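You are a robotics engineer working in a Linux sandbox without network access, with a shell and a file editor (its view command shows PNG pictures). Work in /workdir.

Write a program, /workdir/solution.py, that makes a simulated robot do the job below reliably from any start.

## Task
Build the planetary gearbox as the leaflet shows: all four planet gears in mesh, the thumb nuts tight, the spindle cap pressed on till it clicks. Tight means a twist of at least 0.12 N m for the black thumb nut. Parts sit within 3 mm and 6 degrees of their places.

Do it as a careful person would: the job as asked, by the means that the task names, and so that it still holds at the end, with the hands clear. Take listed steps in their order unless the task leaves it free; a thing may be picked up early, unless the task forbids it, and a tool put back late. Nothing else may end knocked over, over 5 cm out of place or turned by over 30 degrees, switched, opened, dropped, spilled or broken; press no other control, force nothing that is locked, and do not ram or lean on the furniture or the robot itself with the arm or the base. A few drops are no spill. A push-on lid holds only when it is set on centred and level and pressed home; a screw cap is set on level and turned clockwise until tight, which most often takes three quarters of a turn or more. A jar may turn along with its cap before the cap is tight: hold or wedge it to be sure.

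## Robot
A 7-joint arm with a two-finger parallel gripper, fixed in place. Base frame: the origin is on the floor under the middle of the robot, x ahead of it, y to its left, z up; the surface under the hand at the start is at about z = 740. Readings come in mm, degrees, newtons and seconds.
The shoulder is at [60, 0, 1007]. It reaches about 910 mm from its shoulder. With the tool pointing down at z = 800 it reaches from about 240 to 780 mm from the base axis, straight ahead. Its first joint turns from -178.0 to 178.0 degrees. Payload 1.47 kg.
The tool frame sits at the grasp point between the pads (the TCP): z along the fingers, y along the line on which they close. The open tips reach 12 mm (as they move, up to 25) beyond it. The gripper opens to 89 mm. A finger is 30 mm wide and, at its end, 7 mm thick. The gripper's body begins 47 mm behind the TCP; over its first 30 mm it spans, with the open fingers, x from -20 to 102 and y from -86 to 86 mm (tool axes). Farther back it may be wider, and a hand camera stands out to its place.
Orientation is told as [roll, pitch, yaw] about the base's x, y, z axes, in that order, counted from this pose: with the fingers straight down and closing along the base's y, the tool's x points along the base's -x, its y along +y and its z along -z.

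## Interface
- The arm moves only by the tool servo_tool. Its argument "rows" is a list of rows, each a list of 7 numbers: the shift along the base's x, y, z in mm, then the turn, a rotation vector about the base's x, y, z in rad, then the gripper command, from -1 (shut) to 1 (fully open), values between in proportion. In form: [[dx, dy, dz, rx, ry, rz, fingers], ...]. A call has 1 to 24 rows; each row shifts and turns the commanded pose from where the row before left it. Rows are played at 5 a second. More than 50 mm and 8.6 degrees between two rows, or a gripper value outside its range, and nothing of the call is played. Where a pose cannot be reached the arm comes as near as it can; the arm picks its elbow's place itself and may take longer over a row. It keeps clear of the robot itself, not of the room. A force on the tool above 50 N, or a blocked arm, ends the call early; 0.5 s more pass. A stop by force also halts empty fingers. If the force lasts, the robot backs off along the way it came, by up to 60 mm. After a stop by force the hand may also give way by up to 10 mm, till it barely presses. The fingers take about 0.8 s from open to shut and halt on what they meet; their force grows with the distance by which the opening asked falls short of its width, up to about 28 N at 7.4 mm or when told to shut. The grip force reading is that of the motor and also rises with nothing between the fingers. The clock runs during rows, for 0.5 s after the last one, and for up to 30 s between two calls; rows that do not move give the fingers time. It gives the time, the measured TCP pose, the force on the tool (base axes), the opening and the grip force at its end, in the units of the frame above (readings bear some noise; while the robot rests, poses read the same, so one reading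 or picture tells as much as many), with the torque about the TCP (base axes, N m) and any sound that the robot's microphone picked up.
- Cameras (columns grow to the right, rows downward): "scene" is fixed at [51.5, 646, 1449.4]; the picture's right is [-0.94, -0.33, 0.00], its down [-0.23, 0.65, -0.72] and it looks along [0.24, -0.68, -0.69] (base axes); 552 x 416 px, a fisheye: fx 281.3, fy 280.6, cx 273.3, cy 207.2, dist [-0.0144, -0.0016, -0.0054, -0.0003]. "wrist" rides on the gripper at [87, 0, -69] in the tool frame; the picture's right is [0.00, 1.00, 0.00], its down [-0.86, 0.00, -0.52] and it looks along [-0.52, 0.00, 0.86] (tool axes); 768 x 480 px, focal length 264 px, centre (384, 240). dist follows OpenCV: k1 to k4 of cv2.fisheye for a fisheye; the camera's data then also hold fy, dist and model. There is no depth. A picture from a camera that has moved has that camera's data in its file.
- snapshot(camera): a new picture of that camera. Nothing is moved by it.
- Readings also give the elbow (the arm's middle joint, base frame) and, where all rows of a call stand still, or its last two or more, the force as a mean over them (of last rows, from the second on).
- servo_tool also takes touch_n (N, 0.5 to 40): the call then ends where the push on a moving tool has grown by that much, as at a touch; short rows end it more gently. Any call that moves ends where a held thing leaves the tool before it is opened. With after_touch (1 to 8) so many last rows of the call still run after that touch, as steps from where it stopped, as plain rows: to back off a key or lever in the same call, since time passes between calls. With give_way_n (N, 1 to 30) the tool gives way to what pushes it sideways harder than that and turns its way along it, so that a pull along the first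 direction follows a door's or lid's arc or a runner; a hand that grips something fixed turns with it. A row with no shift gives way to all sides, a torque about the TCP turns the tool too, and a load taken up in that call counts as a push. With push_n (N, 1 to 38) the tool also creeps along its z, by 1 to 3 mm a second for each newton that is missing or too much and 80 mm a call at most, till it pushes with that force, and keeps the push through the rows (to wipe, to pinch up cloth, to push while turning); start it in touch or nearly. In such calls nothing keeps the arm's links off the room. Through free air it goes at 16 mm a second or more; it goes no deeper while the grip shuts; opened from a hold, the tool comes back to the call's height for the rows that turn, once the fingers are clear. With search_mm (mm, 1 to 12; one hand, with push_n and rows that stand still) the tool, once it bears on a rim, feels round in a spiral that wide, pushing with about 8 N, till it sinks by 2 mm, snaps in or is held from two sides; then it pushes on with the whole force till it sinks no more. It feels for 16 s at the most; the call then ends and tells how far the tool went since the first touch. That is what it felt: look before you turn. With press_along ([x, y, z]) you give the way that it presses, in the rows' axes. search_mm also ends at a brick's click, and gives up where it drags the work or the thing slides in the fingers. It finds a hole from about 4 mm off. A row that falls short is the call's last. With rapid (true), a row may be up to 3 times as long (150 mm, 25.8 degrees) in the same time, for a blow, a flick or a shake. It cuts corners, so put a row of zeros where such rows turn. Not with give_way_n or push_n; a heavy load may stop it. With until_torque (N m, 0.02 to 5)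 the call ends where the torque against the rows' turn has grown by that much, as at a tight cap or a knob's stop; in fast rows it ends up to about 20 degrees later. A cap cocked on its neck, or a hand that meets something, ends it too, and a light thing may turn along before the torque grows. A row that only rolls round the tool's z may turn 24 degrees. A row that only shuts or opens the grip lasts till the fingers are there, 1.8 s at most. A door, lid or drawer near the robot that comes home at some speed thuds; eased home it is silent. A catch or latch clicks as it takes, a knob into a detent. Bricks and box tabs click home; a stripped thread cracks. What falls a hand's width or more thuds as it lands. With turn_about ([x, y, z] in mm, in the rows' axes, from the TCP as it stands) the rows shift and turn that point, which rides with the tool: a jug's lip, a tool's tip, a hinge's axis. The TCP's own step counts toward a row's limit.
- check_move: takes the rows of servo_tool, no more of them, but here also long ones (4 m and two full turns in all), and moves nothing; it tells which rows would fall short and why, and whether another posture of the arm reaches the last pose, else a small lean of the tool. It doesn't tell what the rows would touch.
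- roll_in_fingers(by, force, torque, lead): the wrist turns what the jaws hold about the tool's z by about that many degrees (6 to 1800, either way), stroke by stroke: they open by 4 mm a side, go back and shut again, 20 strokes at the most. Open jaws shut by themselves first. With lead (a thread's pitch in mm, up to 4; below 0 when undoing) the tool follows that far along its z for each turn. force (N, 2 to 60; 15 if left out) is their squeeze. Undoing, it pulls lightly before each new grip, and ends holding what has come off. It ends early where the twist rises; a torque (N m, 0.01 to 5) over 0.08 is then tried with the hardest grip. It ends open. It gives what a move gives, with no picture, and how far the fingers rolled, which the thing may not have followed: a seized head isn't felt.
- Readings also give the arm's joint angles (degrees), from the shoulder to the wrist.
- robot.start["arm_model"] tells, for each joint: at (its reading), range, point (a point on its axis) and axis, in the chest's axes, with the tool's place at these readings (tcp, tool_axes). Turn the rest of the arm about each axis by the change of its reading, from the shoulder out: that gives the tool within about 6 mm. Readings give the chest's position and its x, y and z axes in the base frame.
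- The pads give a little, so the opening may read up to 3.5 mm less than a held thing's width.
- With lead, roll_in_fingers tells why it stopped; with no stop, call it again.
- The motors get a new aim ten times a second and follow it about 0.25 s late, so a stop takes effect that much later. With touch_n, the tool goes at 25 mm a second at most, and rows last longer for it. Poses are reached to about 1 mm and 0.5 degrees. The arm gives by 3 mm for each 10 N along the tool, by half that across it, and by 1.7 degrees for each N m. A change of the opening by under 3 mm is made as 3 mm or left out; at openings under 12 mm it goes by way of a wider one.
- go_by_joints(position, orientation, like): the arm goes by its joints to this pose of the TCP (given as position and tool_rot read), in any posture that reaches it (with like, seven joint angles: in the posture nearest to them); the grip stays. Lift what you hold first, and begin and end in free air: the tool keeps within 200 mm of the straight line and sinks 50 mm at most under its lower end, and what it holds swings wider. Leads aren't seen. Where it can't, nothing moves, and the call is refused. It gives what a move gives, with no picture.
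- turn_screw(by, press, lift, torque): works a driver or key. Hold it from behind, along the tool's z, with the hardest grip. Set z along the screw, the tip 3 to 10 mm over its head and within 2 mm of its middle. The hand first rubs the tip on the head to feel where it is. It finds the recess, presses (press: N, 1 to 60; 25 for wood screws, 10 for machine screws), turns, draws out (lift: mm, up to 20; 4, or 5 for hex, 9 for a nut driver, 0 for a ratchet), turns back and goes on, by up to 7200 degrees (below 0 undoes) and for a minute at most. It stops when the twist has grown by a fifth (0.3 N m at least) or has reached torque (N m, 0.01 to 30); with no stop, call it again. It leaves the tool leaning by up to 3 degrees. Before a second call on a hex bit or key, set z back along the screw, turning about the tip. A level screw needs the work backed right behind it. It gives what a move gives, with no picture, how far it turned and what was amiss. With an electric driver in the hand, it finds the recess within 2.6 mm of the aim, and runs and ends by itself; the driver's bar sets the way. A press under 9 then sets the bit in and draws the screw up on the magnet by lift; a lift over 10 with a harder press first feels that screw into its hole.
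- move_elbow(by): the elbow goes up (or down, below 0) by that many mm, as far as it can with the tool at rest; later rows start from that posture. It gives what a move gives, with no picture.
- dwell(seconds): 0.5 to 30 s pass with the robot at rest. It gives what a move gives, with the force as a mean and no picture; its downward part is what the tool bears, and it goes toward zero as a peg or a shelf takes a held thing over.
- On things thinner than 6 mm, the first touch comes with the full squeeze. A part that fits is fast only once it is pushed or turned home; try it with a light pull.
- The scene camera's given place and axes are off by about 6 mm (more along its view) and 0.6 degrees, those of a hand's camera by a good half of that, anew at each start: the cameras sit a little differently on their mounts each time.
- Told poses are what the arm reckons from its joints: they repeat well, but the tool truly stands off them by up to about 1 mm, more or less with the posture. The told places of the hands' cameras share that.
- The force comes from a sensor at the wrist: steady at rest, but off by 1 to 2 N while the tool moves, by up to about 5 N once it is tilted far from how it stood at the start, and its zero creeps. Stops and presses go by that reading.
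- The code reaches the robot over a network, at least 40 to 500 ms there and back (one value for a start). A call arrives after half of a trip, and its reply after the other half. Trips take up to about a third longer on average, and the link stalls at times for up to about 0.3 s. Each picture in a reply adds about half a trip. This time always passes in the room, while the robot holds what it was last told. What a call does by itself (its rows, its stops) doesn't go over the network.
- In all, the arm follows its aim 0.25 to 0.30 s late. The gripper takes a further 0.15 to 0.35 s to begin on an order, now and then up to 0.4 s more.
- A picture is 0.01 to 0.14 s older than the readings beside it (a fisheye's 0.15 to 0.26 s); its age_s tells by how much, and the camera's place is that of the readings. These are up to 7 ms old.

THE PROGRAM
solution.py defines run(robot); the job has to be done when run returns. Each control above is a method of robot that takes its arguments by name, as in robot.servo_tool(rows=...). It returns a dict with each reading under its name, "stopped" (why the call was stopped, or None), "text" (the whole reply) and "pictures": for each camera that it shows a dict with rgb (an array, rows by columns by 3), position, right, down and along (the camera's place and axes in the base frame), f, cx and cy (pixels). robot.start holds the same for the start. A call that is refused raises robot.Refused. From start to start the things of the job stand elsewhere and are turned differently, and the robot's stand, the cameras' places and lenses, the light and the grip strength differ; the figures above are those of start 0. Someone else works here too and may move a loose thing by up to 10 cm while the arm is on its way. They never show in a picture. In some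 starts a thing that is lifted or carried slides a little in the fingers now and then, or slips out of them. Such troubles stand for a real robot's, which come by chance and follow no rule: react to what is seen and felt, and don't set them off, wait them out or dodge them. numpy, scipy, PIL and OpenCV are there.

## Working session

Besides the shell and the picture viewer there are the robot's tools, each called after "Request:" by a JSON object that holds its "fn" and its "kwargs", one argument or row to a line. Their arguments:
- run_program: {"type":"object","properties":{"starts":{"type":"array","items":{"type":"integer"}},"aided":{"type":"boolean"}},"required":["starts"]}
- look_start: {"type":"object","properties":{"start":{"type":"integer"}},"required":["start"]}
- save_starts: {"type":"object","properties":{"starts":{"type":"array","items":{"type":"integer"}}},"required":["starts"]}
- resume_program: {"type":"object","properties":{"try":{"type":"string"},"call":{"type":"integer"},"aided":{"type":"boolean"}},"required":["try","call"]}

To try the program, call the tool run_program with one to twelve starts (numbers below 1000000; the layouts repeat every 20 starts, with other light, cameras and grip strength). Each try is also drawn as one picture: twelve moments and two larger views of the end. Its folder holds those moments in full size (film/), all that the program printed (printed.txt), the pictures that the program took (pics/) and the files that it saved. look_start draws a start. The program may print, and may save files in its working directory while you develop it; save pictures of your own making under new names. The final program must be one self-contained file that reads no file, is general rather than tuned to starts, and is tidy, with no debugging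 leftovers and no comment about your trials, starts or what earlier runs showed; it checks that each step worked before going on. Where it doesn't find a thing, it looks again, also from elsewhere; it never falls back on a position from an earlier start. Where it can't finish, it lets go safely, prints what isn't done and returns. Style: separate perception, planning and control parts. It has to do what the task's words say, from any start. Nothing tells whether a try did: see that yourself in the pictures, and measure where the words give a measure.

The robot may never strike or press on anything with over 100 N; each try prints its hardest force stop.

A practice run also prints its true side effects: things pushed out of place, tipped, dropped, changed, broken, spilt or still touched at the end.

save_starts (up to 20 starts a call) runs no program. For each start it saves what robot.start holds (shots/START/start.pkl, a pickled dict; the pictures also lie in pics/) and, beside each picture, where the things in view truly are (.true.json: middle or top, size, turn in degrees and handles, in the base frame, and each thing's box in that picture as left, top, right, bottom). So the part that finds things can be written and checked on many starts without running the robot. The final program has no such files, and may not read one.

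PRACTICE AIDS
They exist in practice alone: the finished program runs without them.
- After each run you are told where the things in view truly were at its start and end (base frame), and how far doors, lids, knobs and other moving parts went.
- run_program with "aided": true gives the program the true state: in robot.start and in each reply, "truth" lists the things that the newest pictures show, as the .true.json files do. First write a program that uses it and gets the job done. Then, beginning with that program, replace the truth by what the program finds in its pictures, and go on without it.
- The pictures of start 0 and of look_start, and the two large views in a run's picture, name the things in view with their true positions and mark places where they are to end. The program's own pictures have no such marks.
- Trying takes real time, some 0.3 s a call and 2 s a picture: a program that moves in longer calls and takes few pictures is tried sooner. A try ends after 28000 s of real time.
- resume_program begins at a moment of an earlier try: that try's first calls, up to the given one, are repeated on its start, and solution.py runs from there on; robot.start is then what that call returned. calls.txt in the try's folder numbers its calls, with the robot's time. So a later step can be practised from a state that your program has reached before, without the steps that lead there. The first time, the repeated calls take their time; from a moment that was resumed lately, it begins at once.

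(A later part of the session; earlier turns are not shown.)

```bash
cd /workdir && cat src/80_job.py
```

```text
# =============================================================================
# The job: building
# =============================================================================

STEPS = ["bearing", "carrier", "ring", "sun"] + ["planet"] * 4 + ["bracket"] + ["nut"] * 3 + ["crank", "cap"]

# Height of each seat over the table, and how far above its seat a part first meets what it goes onto.
SEAT_HEIGHT = {"bearing": 10, "carrier": 17, "ring": 10, "sun": 23, "planet": 23, "bracket": 48.8, "nut": 56.4,
               "crank": 57, "cap": 66}
ENTRY = {"bearing": 66, "carrier": 59, "ring": 52.4, "sun": 53, "planet": 18.2, "bracket": 16.2, "nut": 6,
         "crank": 8, "cap": 10}
TOOTH_HEIGHT = 14.0
PITCH, THREAD_LENGTH = 1.0, 5.5
TIGHT = 0.12  # N m


def seats(bench, kind):
    """The poses in which the next part of this kind is in its place."""
    base = bench.base.pose
    spot, yaw, count = base([0, 0, SEAT_HEIGHT[kind]]), 0.0, len(bench.fitted(kind))

    def turned(part):
        return wrap(bench.fitted(part)[0].pose.yaw - base.yaw, PERIOD[part])

    if kind == "sun":
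        yaw = wrap(4 * turned("carrier"), 30)
    elif kind == "planet":
        by_ring, by_sun = 15 - 2 * turned("carrier"), 15 + 2 * turned("carrier") - turned("sun")
        spot, yaw = bench.fitted("carrier")[0].pose(PINS[count] + 6 * UP), by_ring + wrap(by_sun - by_ring, 30) / 2
    elif kind == "nut":
        spot = base(STUDS[count] + SEAT_HEIGHT[kind] * UP)
    elif kind == "crank":
        yaw = turned("sun")
    return [Pose.level(spot, base.yaw + yaw + extra) for extra in range(0, 360, PERIOD[kind] or 15)]


def nudges(kind, left):
    """Small turns and shifts that may free a part which sticks this far over its seat."""
    turns = [np.r_[0, 0, 0, 0, 0, np.radians(angle)] for angle in (5, -5, 10, -10)]
    near, far = ([np.r_[radius * towards(angle), 0, 0, 0] for angle in (0, 180, 60, 240, 120, 300)] for radius in (0.8, 1.5))
    if kind == "planet" and abs(left - TOOTH_HEIGHT) < 2.2:
        return turns + near
    if kind == "crank":
        return turns[:2] + near + far
    return far if left > ENTRY[kind] - 2 else near


def in_place(seen, part):
    askew = part.kind == "crank" and abs(wrap(seen.pose.yaw - part.pose.yaw)) > 4
    return np.linalg.norm(seen.middle - part.middle) < 2.7 and seen.pose.tilt < 6 and not askew


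class Builder:
    """Puts the parts on the base one after another."""

    ATTEMPTS = 8
    SEATED = 2.0  # a part that stops less than this above its seat is home
    STROKE = 145.0  # the wrist turns a nut from this angle to its negative

    def __init__(self, robot):
        self.bench, self.linkage = Bench(), Linkage(robot.start)
        self.arm = Arm(robot, self.linkage, self.bench)
        self.planner = Planner(self.linkage, self.bench)
        self.scout = Scout(self.arm, self.planner, self.bench)
        self.steps = list(STEPS)
        self.missing = []  # (kind, where it was lost)
        self.faults = []

    def build(self):
        self.persist(self.scout.survey)
        self.persist(self.scout.find_base)
        self.persist(self.take_stock)
        while self.steps:
            self.planner.failed, self.bench.caution = [], 0.0
            self.persist(lambda: self.install(self.steps[0]))
            self.steps.pop(0)

    def persist(self, step):
        """Runs a step until it works."""
        for _ in range(self.ATTEMPTS):
            try:
                self.tidy_up()
                return step()
            except Setback as setback:
                reason = str(setback)
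                print(f"Trying again: {reason}.")
        raise Defeat(reason)

    def take_stock(self):
        known = [thing.kind for thing in self.bench.loose]
        self.scout.take_stock([kind for index, kind in enumerate(STEPS) if STEPS[:index].count(kind) >= known.count(kind)])

    def tidy_up(self):
        """Empties the hand and finds again the parts that were lost."""
        held = self.arm.held
        if self.arm.has_lost_hold:
            self.lose(held.at(self.arm.pose @ held.pose))
            self.arm.held = None
            self.arm.lift_clear()
        elif held:
            self.arm.lift_clear()
            self.set_down()
        while self.missing:
            self.bench.loose.append(self.scout.find(*self.missing[0]))
            self.missing.pop(0)
        self.bench.strays = []

    def install(self, kind):
        """Takes a part to its place, first setting it upright or handier where no grip serves both ends."""
        for _ in range(4):
            part, grip, direct = self.choose(kind)
            self.take(part, grip)
            seat = self.seat_for_held() if direct else None
            if seat is not None:
                return self.put_on(seat)
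            self.set_down()
            self.tidy_up()
        raise Setback(f"the {kind} could not be brought into a grip that fits it")

    def choose(self, kind):
        """(part, grip, whether that grip also seats it) for the easiest part of a kind."""
        parts = sorted((thing for thing in self.bench.loose if thing.kind == kind),
                       key=lambda thing: (thing.pose.tilt > 3, np.linalg.norm(thing.middle - self.bench.base.middle)))
        for part in parts:
            grip = self.planner.direct_grip(part, seats(self.bench, kind), ENTRY[kind] + 20)
            if grip:
                return part, grip, True
        for part in parts:
            grip = self.planner.restaging_grip(part)
            if grip:
                return part, grip, False
        self.lose(parts[0])
        raise Setback(f"the hand cannot get at the {kind}")

    def lose(self, part):
        """Notes that a part has to be sought, and is to be kept clear of till it is found."""
        self.bench.loose = [thing for thing in self.bench.loose if thing is not part]
        self.bench.strays.append(part)
        self.missing.append((part.kind, part.middle))

    def take(self, part, grip):
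        """Picks a part up, after a look from just above it."""
        arm, tool = self.arm, part.pose @ grip.pose
        arm.travel(self.linkage.within_reach(tool.shifted(-60 * tool.axis)), grip.opening)
        spread = STANDING if part.pose.tilt < 1 else LYING
        seen = self.scout.refit(arm.look(), part, spread, self.scout.neighbours(part.middle, part))
        if seen.support < 0.4:
            self.planner.failed.append(tool)
            self.lose(part)
            raise Setback(f"the {part.kind} is no longer where it was")
        tool = seen.pose @ grip.pose
        arm.follow([tool.shifted(-25 * tool.axis)], 20)
        arm.feel(tool, 5)
        if arm.measured.gap_to(tool)[0] > 3.5 or not arm.close_on(grip.width):
            self.planner.failed.append(tool)
            arm.open_to(max(grip.opening, arm.opening + 7))
            arm.follow([self.linkage.within_reach(arm.pose.shifted(-50 * tool.axis))], 20)
            for thing in sorted(self.bench.loose, key=lambda thing: np.linalg.norm(thing.middle - part.middle))[:1]:
                self.lose(thing)
            raise Setback(f"the fingers did not get round the {part.kind}")
        self.bench.loose.remove(part)
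        arm.taken = arm.pose.inverse() @ seen.pose
        arm.taken.p[1] -= (arm.taken @ grip.pose).p[1]
        arm.held = seen.at(arm.taken)
        arm.lift_clear()
        self.scout.check_held(arm.look())

    def grip_on_held(self):
        return Grip(self.arm.held.pose.inverse(), self.arm.held_width, 0)

    def set_down(self):
        """Puts the held part on a free spot of a board."""
        arm, grip = self.arm, self.grip_on_held()
        part = arm.held.at(arm.pose @ arm.held.pose)
        pose = self.planner.resting(part, grip, self.planner.free_spots(part))[1]
        if pose is None:
            pose = self.planner.as_held(part, grip)
        tool = pose @ grip.pose
        arm.travel(tool.shifted(12 * UP))
        arm.feel(tool.shifted(-UP), 4, 3)
        arm.open_to(grip.opening)
        self.lose(part.at(pose))
        arm.follow([self.linkage.within_reach(arm.pose.shifted(-30 * tool.axis + 5 * UP))], 15)

    def seat_for_held(self):
        """The seat that suits the part as it really sits in the fingers, or None."""
        kind, grip = self.arm.held.kind, self.grip_on_held()
        if not fit_for_seating(kind, grip):
            return None
        return self.planner.seating(grip, seats(self.bench, kind), ENTRY[kind] + 20, {})[1]

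    def tool_for(self, pose):
        return pose @ self.arm.held.pose.inverse()

    def aim(self, seat):
        """Holds the part over its seat, measures both anew and gives the seat as it now is."""
        arm = self.arm
        for _ in range(3):
            tool = self.tool_for(seat)
            arm.travel(self.linkage.within_reach(tool.shifted(self.bench.headroom(tool, arm.opening, arm.held) * UP)))
            view = arm.look()
            firm = self.scout.check_held(view)
            if not self.scout.check_built(view):
                self.scout.find_base_again()
            elif firm:
                return min(seats(self.bench, arm.held.kind), key=lambda pose: pose.gap_to(seat)[1])
            if self.seat_for_held() is None:
                break
            seat = min(seats(self.bench, arm.held.kind), key=lambda pose: pose.gap_to(seat)[1])
        raise Setback(f"the {arm.held.kind} could not be lined up with its place")

    def height_over(self, seat):
        return (self.arm.measured @ self.arm.held.pose).p[2] - seat.p[2]

    def lower(self, pose, start, force, stride=3.0):
        """Lowers the held part from `start` over a pose until it touches; tells how far over the pose it stopped."""
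        tool = self.tool_for(pose)
        self.arm.follow([tool.shifted(start * UP)], 10, rest=2)
        self.arm.feel(tool.shifted(-4 * UP), force, stride)
        return self.height_over(pose)

    def work_in(self, seat, left):
        """Frees a part that has stopped short of its seat by setting it down again a little turned or aside."""
        while left > self.SEATED:
            stuck = left
            for nudge in [np.zeros(6), *nudges(self.arm.held.kind, left)]:
                left = self.lower(seat.nudged(nudge), left + 1.5, 8 if nudge.any() else 13, 2.0)
                if left < max(stuck - 2, self.SEATED):
                    seat = seat.nudged(nudge)
                    break
            else:
                break
        return left

    def insert(self, seat):
        """Lowers the held part onto its seat, and gives that seat."""
        kind = self.arm.held.kind
        for attempt in range(3):
            seat = self.aim(seat)
            left = self.lower(seat, ENTRY[kind] + 4, 6)
            if attempt or left < ENTRY[kind] - 2 or kind == "crank":
                left = self.work_in(seat, left)
            if left > self.SEATED and attempt >= (1 if kind == "crank" else 2):
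                self.arm.spiral(10, 3)
                self.arm.feel(self.arm.pose.shifted(-(self.height_over(seat) + 3) * UP), 8, 3)
                left = self.height_over(seat)
            if left < self.SEATED:
                return seat
            self.arm.lift_clear()
        raise Setback(f"the {kind} did not go down onto its seat")

    def put_on(self, seat):
        """Fits the held part.  A nut is checked by its twist and the cap by its click, all others by a look."""
        kind = self.arm.held.kind
        if kind in ("nut", "cap"):
            self.let_go(Thing(kind, self.fasten_nut(seat) if kind == "nut" else self.press_cap(seat)))
        else:
            seat = self.insert(seat)
            self.let_go(Thing(kind, self.set_crank(seat) if kind == "crank" else seat))
            self.confirm()

    def set_crank(self, seat):
        """Turns the seated crank to where the leaflet shows it."""
        arm, shown = self.arm, Pose.level(seat.p, self.bench.base.pose.yaw)
        for _ in range(3):
            crank = self.scout.refit(arm.look(), arm.held.at(arm.measured @ arm.held.pose), SEATED, self.bench.built)
            if crank.support < 0.42 or crank.pose.tilt > 6:
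                arm.lift_clear()
                self.scout.check_held(arm.look())
                raise Setback("the crank tipped in the fingers")
            angle = wrap(shown.yaw - crank.pose.yaw)
            if abs(angle) < 1.5:
                break
            arm.follow([arm.pose.turned(turn(UP, angle * share), seat.p) for share in np.linspace(0.2, 1, 5)], touch_n=8)
        return shown

    def press_cap(self, seat):
        """Sets the cap on the spindle and presses it with the shut fingertips until it clicks."""
        arm = self.arm
        arm.clicked = False
        for _ in range(3):
            seat = self.aim(seat)
            if self.lower(seat, ENTRY["cap"] + 4, 6) < ENTRY["cap"] - 1.5:
                break
            arm.lift_clear()
        else:
            raise Setback("the cap did not go onto the spindle")
        top = seat([0, 0, arm.held.shape.height])
        tool = self.linkage.posed(top + tip_depth(0) * UP, arm.side)
        arm.open_to(arm.opening + 7)
        arm.follow([tool.shifted(16 * UP)], 10)
        arm.open_to(0)
        for force in (15, 25, 35):
            arm.feel(tool.shifted(-(3 + 0.3 * force) * UP), force, 2.0)
            arm.follow([tool.shifted(12 * UP)], 10)
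            if arm.clicked:
                return seat
        self.lose(Thing("cap", seat))
        raise Setback("the cap did not click")

    def let_go(self, part):
        arm = self.arm
        arm.open_to(arm.held_width + 7)
        self.bench.built.append(part)
        arm.rise(max(self.bench.headroom(arm.pose, arm.opening), TABLE_Z + 125 - arm.pose.p[2]))

    def confirm(self):
        """Checks that the part fitted last has stayed in its place."""
        view = self.arm.look()
        self.scout.check_built(view)
        part = self.bench.built.pop()
        seen = self.scout.refit(view, part, SEATED, self.bench.built)
        if seen.support < 0.4 or not in_place(seen, part):
            seen = self.scout.inspect(part.kind, part.middle)
        if seen is None:
            self.lose(part)
            raise Setback(f"the {part.kind} has left its place")
        if not in_place(seen, part):
            self.bench.loose.append(seen)
            raise Setback(f"the {part.kind} does not sit in its place")
        self.bench.built.append(part)

    def fasten_nut(self, seat):
        """Sets the held nut on its stud and starts it, then runs it down and tightens it."""
        arm = self.arm
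        seat = self.aim(min(seats(self.bench, "nut"),
                            key=lambda pose: abs(self.linkage.attitude(self.tool_for(pose))[1] - self.STROKE + 8)))
        if not -2.4 < self.lower(seat, ENTRY["nut"] + 4, 5, 2.0) - ENTRY["nut"] < 2:
            raise Setback("the nut did not land on its stud")
        start, side = arm.pose.shifted(-1.2 * UP), arm.side
        arm.follow([start.turned(turn(UP, -angle), seat.p).shifted(-angle / 360 * PITCH * UP)
                    for angle in np.arange(0, side + self.STROKE, 8)], until_torque=0.1)
        twist = self.run_down(seat, arm.held_width, THREAD_LENGTH - (side - arm.side) / 360 * PITCH)
        if twist < TIGHT / 2:
            self.give_up_nut(seat, "the nut did not take the thread")
        if twist < TIGHT:
            self.faults.append(f"a thumb nut took a twist of only {twist:.2f} N m")
        return seat

    def run_down(self, seat, width, left):
        """Turns a nut that stands `left` over its seat, stroke by stroke; gives the greatest twist that it bore."""
        arm, sweep, twist = self.arm, 2 * self.STROKE, 0.0
        for _ in range(12):
            self.regrip(seat.shifted(max(left, 0) * UP), width)
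            free = arm.roll(sweep, 23.5 if left > 1.3 else 12.1, sweep / 360 * PITCH, until_torque=TIGHT / 2)
            left -= (self.STROKE - arm.side) / 360 * PITCH
            if not free and left < 2:
                twist = max(twist, self.tighten(seat, width))
            if twist > 1.25 * TIGHT:
                break
        return twist

    def regrip(self, pose, width):
        """Lets go of the nut at this pose, turns the wrist back and grips it again."""
        arm = self.arm
        arm.open_to(width + 9)
        arm.roll(arm.side - self.STROKE, 23.5)
        arm.follow([self.linkage.posed(pose([0, 0, 8 + tip_depth(width)]), self.STROKE)])
        if not arm.close_on(width):
            self.give_up_nut(pose, "the nut came off its stud")

    def tighten(self, seat, width):
        """Turns the seated nut on in small steps, till the fingers slide on it; gives the greatest twist."""
        arm, twists = self.arm, []
        self.regrip(seat, width)
        for _ in range(16):
            arm.roll(5, 2.5)
            twists.append(arm.twist)
        arm.open_to(width + 9)
        return max(twists) - arm.twist

    def give_up_nut(self, pose, reason):
        self.arm.open_to(2 * SHAPES["nut"].radius + 9)
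        self.arm.rise(40)
        self.lose(Thing("nut", pose))
        raise Setback(reason)

    def withdraw(self):
        """Sets down what the hand still holds and takes the arm away."""
        try:
            if self.arm.held and not self.arm.has_lost_hold:
                self.arm.lift_clear()
                self.set_down()
            self.arm.held = None
            self.arm.regain_posture()
        except Setback as setback:
            print(f"The arm could not withdraw: {setback}.")


def run(robot):
    builder = Builder(robot)
    try:
        builder.build()
        print(f"All parts are fitted, but {'; '.join(builder.faults)}." if builder.faults else "The gearbox is built.")
    except Defeat as defeat:
        print(f"Stopped: {defeat}. Not fitted: {', '.join(builder.steps)}.")
    builder.withdraw()
```

```bash
cd /workdir && cat src/00_head.py src/15_parts.py src/20_things.py src/30_fit.py
```

```text
"""Builds the planetary gearbox of the leaflet with one arm and its wrist camera.

The file has five parts: geometry and models of the parts, perception, planning,
control of the arm, and the job itself.  Lengths are in mm, angles in degrees.
"""
from functools import cached_property, reduce
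from itertools import product

import cv2
import numpy as np
from scipy import ndimage
from scipy.spatial.transform import Rotation

cv2.setNumThreads(1)

UP = np.array([0.0, 0.0, 1.0])
TABLE_Z = 740.0
BOARD_Z = TABLE_Z + 9.0
PEDESTAL = 7.0  # the bearing waits on a pedestal of this height


# =============================================================================
# Geometry
# =============================================================================

def unit(v):
    v = np.asarray(v, float)
    return v / np.maximum(np.linalg.norm(v, axis=-1, keepdims=True), 1e-9)


def wrap(angle, period=360.0):
    return (angle + period / 2) % period - period / 2


def heading(v):
    return np.degrees(np.arctan2(v[1], v[0]))


def towards(angle):
    """The level unit vector with this heading."""
    return np.array([np.cos(np.radians(angle)), np.sin(np.radians(angle)), 0.0])


def turn(axis, angle):
    return Rotation.from_rotvec(unit(axis) * np.radians(angle)).as_matrix()


def turn_vector(matrix):
    return Rotation.from_matrix(matrix).as_rotvec()


def angle_between(a, b):
    return np.degrees(np.arccos(np.clip(unit(a) @ unit(b), -1, 1)))


def swing(a, b):
    """The smallest rotation that takes direction a to direction b."""
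    axis = np.cross(a, b)
    if np.linalg.norm(axis) < 1e-9:
        axis = np.cross(a, [0.6, 0.8, 0.0] if abs(a[2]) > 0.5 else UP)
    return turn(axis, angle_between(a, b))


class Pose:
    """A rigid transform: rotation R, then shift p."""

    def __init__(self, p=(0, 0, 0), R=None):
        self.p = np.array(p, float)
        self.R = np.eye(3) if R is None else np.array(R, float)

    @staticmethod
    def level(p, yaw=0.0):
        return Pose(p, turn(UP, yaw))

    def __matmul__(self, other):
        return Pose(self.R @ other.p + self.p, self.R @ other.R)

    def __call__(self, points):
        return np.asarray(points, float) @ self.R.T + self.p

    def inverse(self):
        return Pose(-self.R.T @ self.p, self.R.T)

    def shifted(self, shift):
        return Pose(self.p + shift, self.R)

    def turned(self, rotation, about=None):
        about = self.p if about is None else about
        return Pose(about + rotation @ (self.p - about), rotation @ self.R)

    def nudged(self, step):
        """This pose after a step of three shifts and a rotation vector."""
        return Pose(self.p + step[:3], Rotation.from_rotvec(step[3:]).as_matrix() @ self.R)

    def step_to(self, other):
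        return np.r_[other.p - self.p, turn_vector(other.R @ self.R.T)]

    def gap_to(self, other):
        step = self.step_to(other)
        return np.linalg.norm(step[:3]), np.degrees(np.linalg.norm(step[3:]))

    @property
    def axis(self):
        return self.R[:, 2]

    @property
    def tilt(self):
        return angle_between(self.axis, UP)

    @property
    def yaw(self):
        return heading((swing(self.axis, UP) @ self.R)[:, 0])


# =============================================================================
# The parts, each with its origin in the middle of its underside
# =============================================================================

LEAFLET_WIDTH, LEAFLET_DEPTH, LEAFLET_HEIGHT = 420.0, 193.0, 265.0
STUDS = [54.5 * towards(a) for a in (90, 210, 330)]
PINS = [24.0 * towards(a) for a in (0, 90, 180, 270)]
GEAR = toothed(12, [(9.6, 1.35), (11.3, 1.5), (12.7, 1.15), (14.0, 0.4)])
RING_BORE = toothed(36, [(34.9, 2.6), (36.7, 1.55), (38.7, 0.65)], phase=5)


def bracket_arm(stud):
    along, across = unit(stud[:2]), unit([-stud[1], stud[0]])
    end = [stud[:2] + 9.6 * (np.sin(a) * along - np.cos(a) * across) for a in np.linspace(0, np.pi, 13)]
    return np.array([-9.6 * across, *end, 9.6 * across])


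def hull(*outlines):
    return cv2.convexHull(np.vstack(outlines).astype(np.float32))[:, 0].astype(float)


SHAPES = {
    "base": Shape([Prism(rectangle(132, 132), 0, 9), rod(4, 8, 76, tip=(2.8, 2.5))]
                  + [rod(2.9, 8, 62.4, stud, tip=(2.05, 2)) for stud in STUDS], spacing=2.0),
    "bearing": Shape([rod(10.8, 0, 7)], [rod(4.1, 0, 7)], spacing=0.8, marks=[rod(6.3, 0, 7), rod(9, 0, 7)]),
    "carrier": Shape([rod(30, 0, 6)] + [rod(3, 5, 24.2, pin, tip=(1.9, 2.2)) for pin in PINS], [rod(4.2, 0, 6)]),
    "ring": Shape([rod(46.5, 0, 26.8)] + [rod(8.5, 0, 38.6, stud) for stud in STUDS],
                  [Prism(RING_BORE, 0, 26.8, ribbed=False)] + [rod(3.3, 0, 38.6, stud) for stud in STUDS], spacing=1.5),
    "sun": Shape([Prism(GEAR, 0, 14), rod(9, 13, 33.8), Prism(circle(8.35, count=6), 33, 42)], [rod(4.4, 0, 42)],
                 spacing=0.8),
    "planet": Shape([Prism(GEAR, 0, 13.7), rod(6.9, 13, 22.7)], [rod(3.2, 0, 22.7)], spacing=0.8),
    "bracket": Shape([rod(17, 0, 7.5)] + [Prism(bracket_arm(stud), 0, 7.5) for stud in STUDS],
                     [rod(9.7, 0, 7.5)] + [rod(3.6, 0, 7.5, stud) for stud in STUDS], spacing=1.5),
    "nut": Shape([rod(6.5, 0, 6), rod(12.15, 5.5, 14)], [rod(3.35, 0, 14)], spacing=0.8),
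    "crank": Shape([Prism(hull(circle(13), circle(8, (30, 0))), 0, 8), rod(7.5, 7, 32, (30, 0), tip=(6, 2))],
                   [Prism(circle(8.9, count=6), 0, 8)]),
    "cap": Shape([rod(8.95, 0, 15, tip=(7.1, 2.3))], [rod(4, 0, 9)], spacing=0.8),
}



PERIOD = {"base": 360, "carrier": 90, "ring": 120, "sun": 60, "planet": 30, "bracket": 120, "crank": 360,
          "bearing": 0, "nut": 0, "cap": 0}  # the turn after which a part looks the same; 0 if it is round


class Thing:
    """A part at a pose, with how well the pictures bore that pose out (0 to 1)."""

    def __init__(self, kind, pose, support=0.0):
        self.kind, self.shape, self.pose, self.support = kind, SHAPES[kind], pose, support

    def at(self, pose):
        return Thing(self.kind, pose, self.support)

    @property
    def middle(self):
        return self.pose([0, 0, self.shape.height / 2])

    @property
    def foot(self):
        return self.pose(self.shape.corners)[:, 2].min()

    @cached_property
    def skin(self):
        return self.pose(self.shape.skin)

    def hides(self, points, eye):
        local = self.pose.inverse()
        return self.shape.hides(local(points), local(eye))


# =============================================================================
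# The hand, as boxes (low corner, high corner) in the tool's frame
# =============================================================================

FULL_OPENING = 89.0
PALM = np.array([[(-20, -56, -80), (20, 56, -47)], [(-38, -55, -150), (38, 55, -77)],
                 [(-62, -25, -130), (0, 25, -85)], [(-48, -48, -270), (48, 48, -150)]], float)
CAMERA_HOUSING = np.array([[(62, -35, -100), (105, 35, -56)], [(0, -25, -150), (80, 25, -82)]], float)
FINGER = np.array([[(-15, 0, -40), (15, 7, 0)], [(-10, 0, -40), (10, 15, -17)],
                   [(-15, 2, -50), (15, 29, -40)], [(-18, 2, -95), (18, 42, -50)]], float)
BOX_CORNERS = np.array([[x, y, z] for x in (0, 1) for y in (0, 1) for z in (0, 1)])


def tip_depth(opening):
    """How far the fingertips reach beyond the TCP; they swing on links of 55 mm."""
    return np.sqrt(55.0 ** 2 - (opening / 2 - 8.94) ** 2) - 29.84


def finger_boxes(opening):
    left = FINGER + [0, opening / 2, tip_depth(opening)]
    return np.vstack([left, np.sort(left * [1, -1, 1], axis=1)])


def hand_boxes(opening):
    return np.vstack([finger_boxes(opening), PALM, CAMERA_HOUSING])


def box_corners(boxes):
    return boxes[:, :1] + BOX_CORNERS * (boxes[:, 1:] - boxes[:, :1])


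def box_points(boxes):
    """Points that fill the boxes, at most 12 mm apart."""
    grids = (np.meshgrid(*(np.linspace(low, high, int((high - low) / 12) + 2) for low, high in box.T)) for box in boxes)
    return np.vstack([np.stack(grid, -1).reshape(-1, 3) for grid in grids])


def box_distance(boxes, points):
    """The distance from each point to the nearest box (negative inside)."""
    beyond = np.abs(points[:, None] - boxes.mean(1)) - (boxes[:, 1] - boxes[:, 0]) / 2
    return (np.linalg.norm(np.maximum(beyond, 0), axis=2) + np.minimum(beyond.max(2), 0)).min(1)


def tool_down(camera_heading):
    """The tool's axes when it points straight down with its camera on that side."""
    return np.c_[towards(camera_heading), towards(camera_heading - 90), -UP]


# =============================================================================
# Perception: fitting the models to the edges in pictures
# =============================================================================

def camera_pose(picture):
    axes = np.c_[picture["right"], picture["down"], picture["along"]]
    return Pose(picture["position"], Rotation.from_matrix(axes).as_matrix())


class Mount:
    """Where the camera sits on the tool: as the robot tells it, and as the pictures show it."""

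    def __init__(self):
        self.pairs = []
        self.told, self.bias, self.error = Pose(), np.zeros(3), Pose()

    def learn(self, tool, camera):
        """Splits the told places of the camera into a part that rides with the tool and a fixed one."""
        self.pairs.append((tool, camera))
        matrix = np.vstack([np.c_[t.R, np.eye(3)] for t, _ in self.pairs] + [np.c_[np.zeros((3, 3)), 0.3 * np.eye(3)]])
        shifts = np.concatenate([c.p - t.p for t, c in self.pairs] + [np.zeros(3)])
        place, self.bias = np.split(np.linalg.lstsq(matrix, shifts, rcond=None)[0], 2)
        self.told = Pose(place, Rotation.from_matrix([t.R.T @ c.R for t, c in self.pairs]).mean().as_matrix())


class View:
    """A picture of the wrist camera."""

    def __init__(self, picture, mount, opening):
        self.rgb = np.asarray(picture["rgb"])
        self.focal, self.centre = picture["f"], np.array([picture["cx"], picture["cy"]]) - 0.5
        self.size = np.array(self.rgb.shape[1::-1])
        self.told, self.mount, self.opening = camera_pose(picture), mount, opening

    @property
    def camera(self):
        return self.told.shifted(-self.mount.bias) @ self.mount.error

    @property
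    def tool(self):
        return self.told.shifted(-self.mount.bias) @ self.mount.told.inverse()

    @cached_property
    def smooth(self):
        return cv2.GaussianBlur(self.rgb.astype(np.float32), (0, 0), 0.5)

    @cached_property
    def unmasked(self):
        """1 where the hand does not cover the picture."""
        mask = np.ones(self.rgb.shape[:2], np.float32)
        boxes = np.vstack([finger_boxes(self.opening), PALM[:1]]) + [[-1], [1]]
        for corners in self.pixels(self.tool(box_corners(boxes))):
            cv2.fillConvexPoly(mask, hull(np.clip(corners, -5000, 5000)).astype(np.int32), 0)
        return mask

    def pixels(self, points):
        local = self.camera.inverse()(points)
        return local[..., :2] / np.maximum(local[..., 2:], 1.0) * self.focal + self.centre

    def shows(self, points, margin=0.7):
        """Whether each point lies in the picture and clear of the hand."""
        pixels = self.pixels(points)
        inside = np.all((pixels > 4) & (pixels < self.size - 5), axis=1)
        local = self.tool.inverse()
        eye, boxes = local(self.camera.p), np.vstack([finger_boxes(self.opening), PALM[:1]])
        with np.errstate(divide="ignore", invalid="ignore"):
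            bounds = (boxes + [[-margin], [margin]] - eye) / (local(points) - eye)[:, None, None]
        enter, leave = bounds.min(2).max(2), bounds.max(2).min(2)
        return inside & ~np.any((enter < leave) & (enter < 1) & (leave > 0), axis=1)

    def edge_peaks(self, pixels, normals, reach):
        """Places and strengths of the colour steps along a short line through each pixel."""
        steps = np.arange(-reach - 1, reach + 1.01, 0.5)
        line = pixels[:, None] + steps[:, None] * normals[:, None]
        sideways = normals[:, None, ::-1] * [-0.7, 0.7]
        profile = sum(cv2.remap(self.smooth, (line + k * sideways).astype(np.float32), None, cv2.INTER_CUBIC,
                                borderMode=cv2.BORDER_REPLICATE) for k in (-1, 0, 1)) / 3
        slope = np.linalg.norm(profile[:, 2:] - profile[:, :-2], axis=2)
        before, here, after = slope[:, :-2], slope[:, 1:-1], slope[:, 2:]
        peak = (here > before) & (here >= after)
        offsets = steps[2:-2] + 0.25 * (before - after) / np.minimum(before - 2 * here + after, -1e-6)
        return np.where(peak, offsets, 0), np.where(peak, here ** 2 / (here ** 2 + 8.0 ** 2), 0)


# The rounds of a fit: how far to seek edges and the narrowing tolerances, in pixels.
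LOOSE_FIT = ((20, (12, 10, 8)), (14, (8, 6, 5)))
WIDE_FIT = ((10, (6, 5, 4, 3)), (8, (4, 3, 2)), (5, (3, 2, 1.5)), (4, (2, 1.5, 1)), (3, (1, 0.7, 0.6)))
NEAR_FIT = WIDE_FIT[2:]

# Spreads of what is known beforehand: three shifts and three turns.
ROUGH = (10, 10, 1.5, 0.4, 0.4, 15)
STANDING = (4, 4, 0.3, 0.2, 0.2, 15)
LYING = (2, 2, 0.7, 0.9, 0.9, 0.9)
ANYHOW = (4, 4, 4, 15, 15, 15)
SETTLED = (2, 2, 0.3, 0.2, 0.2, 3)
TURNING = (0.5, 0.5, 0.7, 0.2, 0.2, 6)
SEATED = (0.7, 0.7, 2, 1.5, 1.5, 6)
IN_HAND = (1, 0.3, 1.5, 0.7, 4, 3)  # along the tool's axes
FIRM = (0.3, 0.3, 0.3, 0.3, 0.5, 1)
MOUNT_SPREAD = (3, 3, 3, 0.4, 0.4, 0.4)


def information(spread, axes=np.eye(3)):
    weights = 1 / np.r_[spread[:3], np.radians(spread[3:])] ** 2
    frame = np.kron(np.eye(2), axes)
    return frame @ np.diag(weights) @ frame.T


def edge_evidence(view, thing, others, reach):
    """For each visible edge point: the steps nearby, and how it moves with the thing, its size and the mount."""
    camera = view.camera
    points, tangents = thing.shape.edges(thing.pose.inverse()(camera.p))
    points, tangents = thing.pose(points), tangents @ thing.pose.R.T
    keep = view.shows(points)
    for blocker in [thing, *others]:
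        if keep.any():
            keep[keep] = ~blocker.hides(points[keep], camera.p)
    pixels = view.pixels(points)
    course = view.pixels(points + 0.1 * tangents) - pixels
    local = camera.inverse()(points)
    keep &= np.linalg.norm(course, axis=1) * local[:, 2] > 0.025 * view.focal
    if not keep.any():
        return None
    points, local, normals = points[keep], local[keep], unit(course[keep])[:, ::-1] * [-1, 1]
    gain = view.focal / local[:, 2:] * np.c_[normals, -np.sum(normals * local[:, :2], 1) / local[:, 2]]
    pull = gain @ camera.R.T
    swell = np.sum(pull * (points - thing.middle), 1) / thing.shape.radius
    jacobian = np.c_[pull, np.cross(points - thing.pose.p, pull), swell, -gain, -np.cross(local, gain)]
    density = np.minimum(1, thing.shape.spacing * view.focal / local[:, 2] / 1.5)
    return (*view.edge_peaks(pixels[keep], normals, reach), jacobian, density)


def fit(views, thing, spread, others=(), rounds=WIDE_FIT, prior=None, axes=np.eye(3), calibrate=False):
    """The thing, moved so that its edges meet those in the views; others may hide some of them.

    `spread` tells how far it may stray from `prior` along `axes`.  With `calibrate` the mount is fitted too.
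    """
    prior, mount = prior or thing.pose, views[0].mount
    known = np.zeros((13, 13))
    known[:6, :6], known[6, 6] = information(spread, axes), 1 / 0.12 ** 2
    known[7:, 7:] = information(MOUNT_SPREAD) * (1 if calibrate else 1e9)
    for reach, tolerances in rounds:
        found = [e for e in (edge_evidence(view, thing, others, reach) for view in views) if e is not None]
        if not found:
            return Thing(thing.kind, thing.pose)
        offsets, strengths, jacobian, density = (np.concatenate(column) for column in zip(*found))
        wanted = np.r_[thing.pose.step_to(prior), 0, mount.error.step_to(Pose()) * calibrate]
        step = np.zeros(13)
        for tolerance in tolerances:
            likely = strengths * np.exp(-0.5 * ((offsets - (jacobian @ step)[:, None]) / tolerance) ** 2)
            total = np.maximum(likely.sum(1), 1e-9)
            trust = (likely * strengths).sum(1) / (total + 0.15)
            weighted = jacobian.T * (trust * density / (2 * tolerance ** 2))
            step = np.linalg.solve(known + weighted @ jacobian,
                                   known @ wanted + weighted @ ((likely * offsets).sum(1) / total))
        thing = Thing(thing.kind, thing.pose.nudged(step[:6]), trust @ density / (density.sum() + 5))
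        if calibrate:
            mount.error = mount.error @ Pose().nudged(step[7:])
    return thing
```

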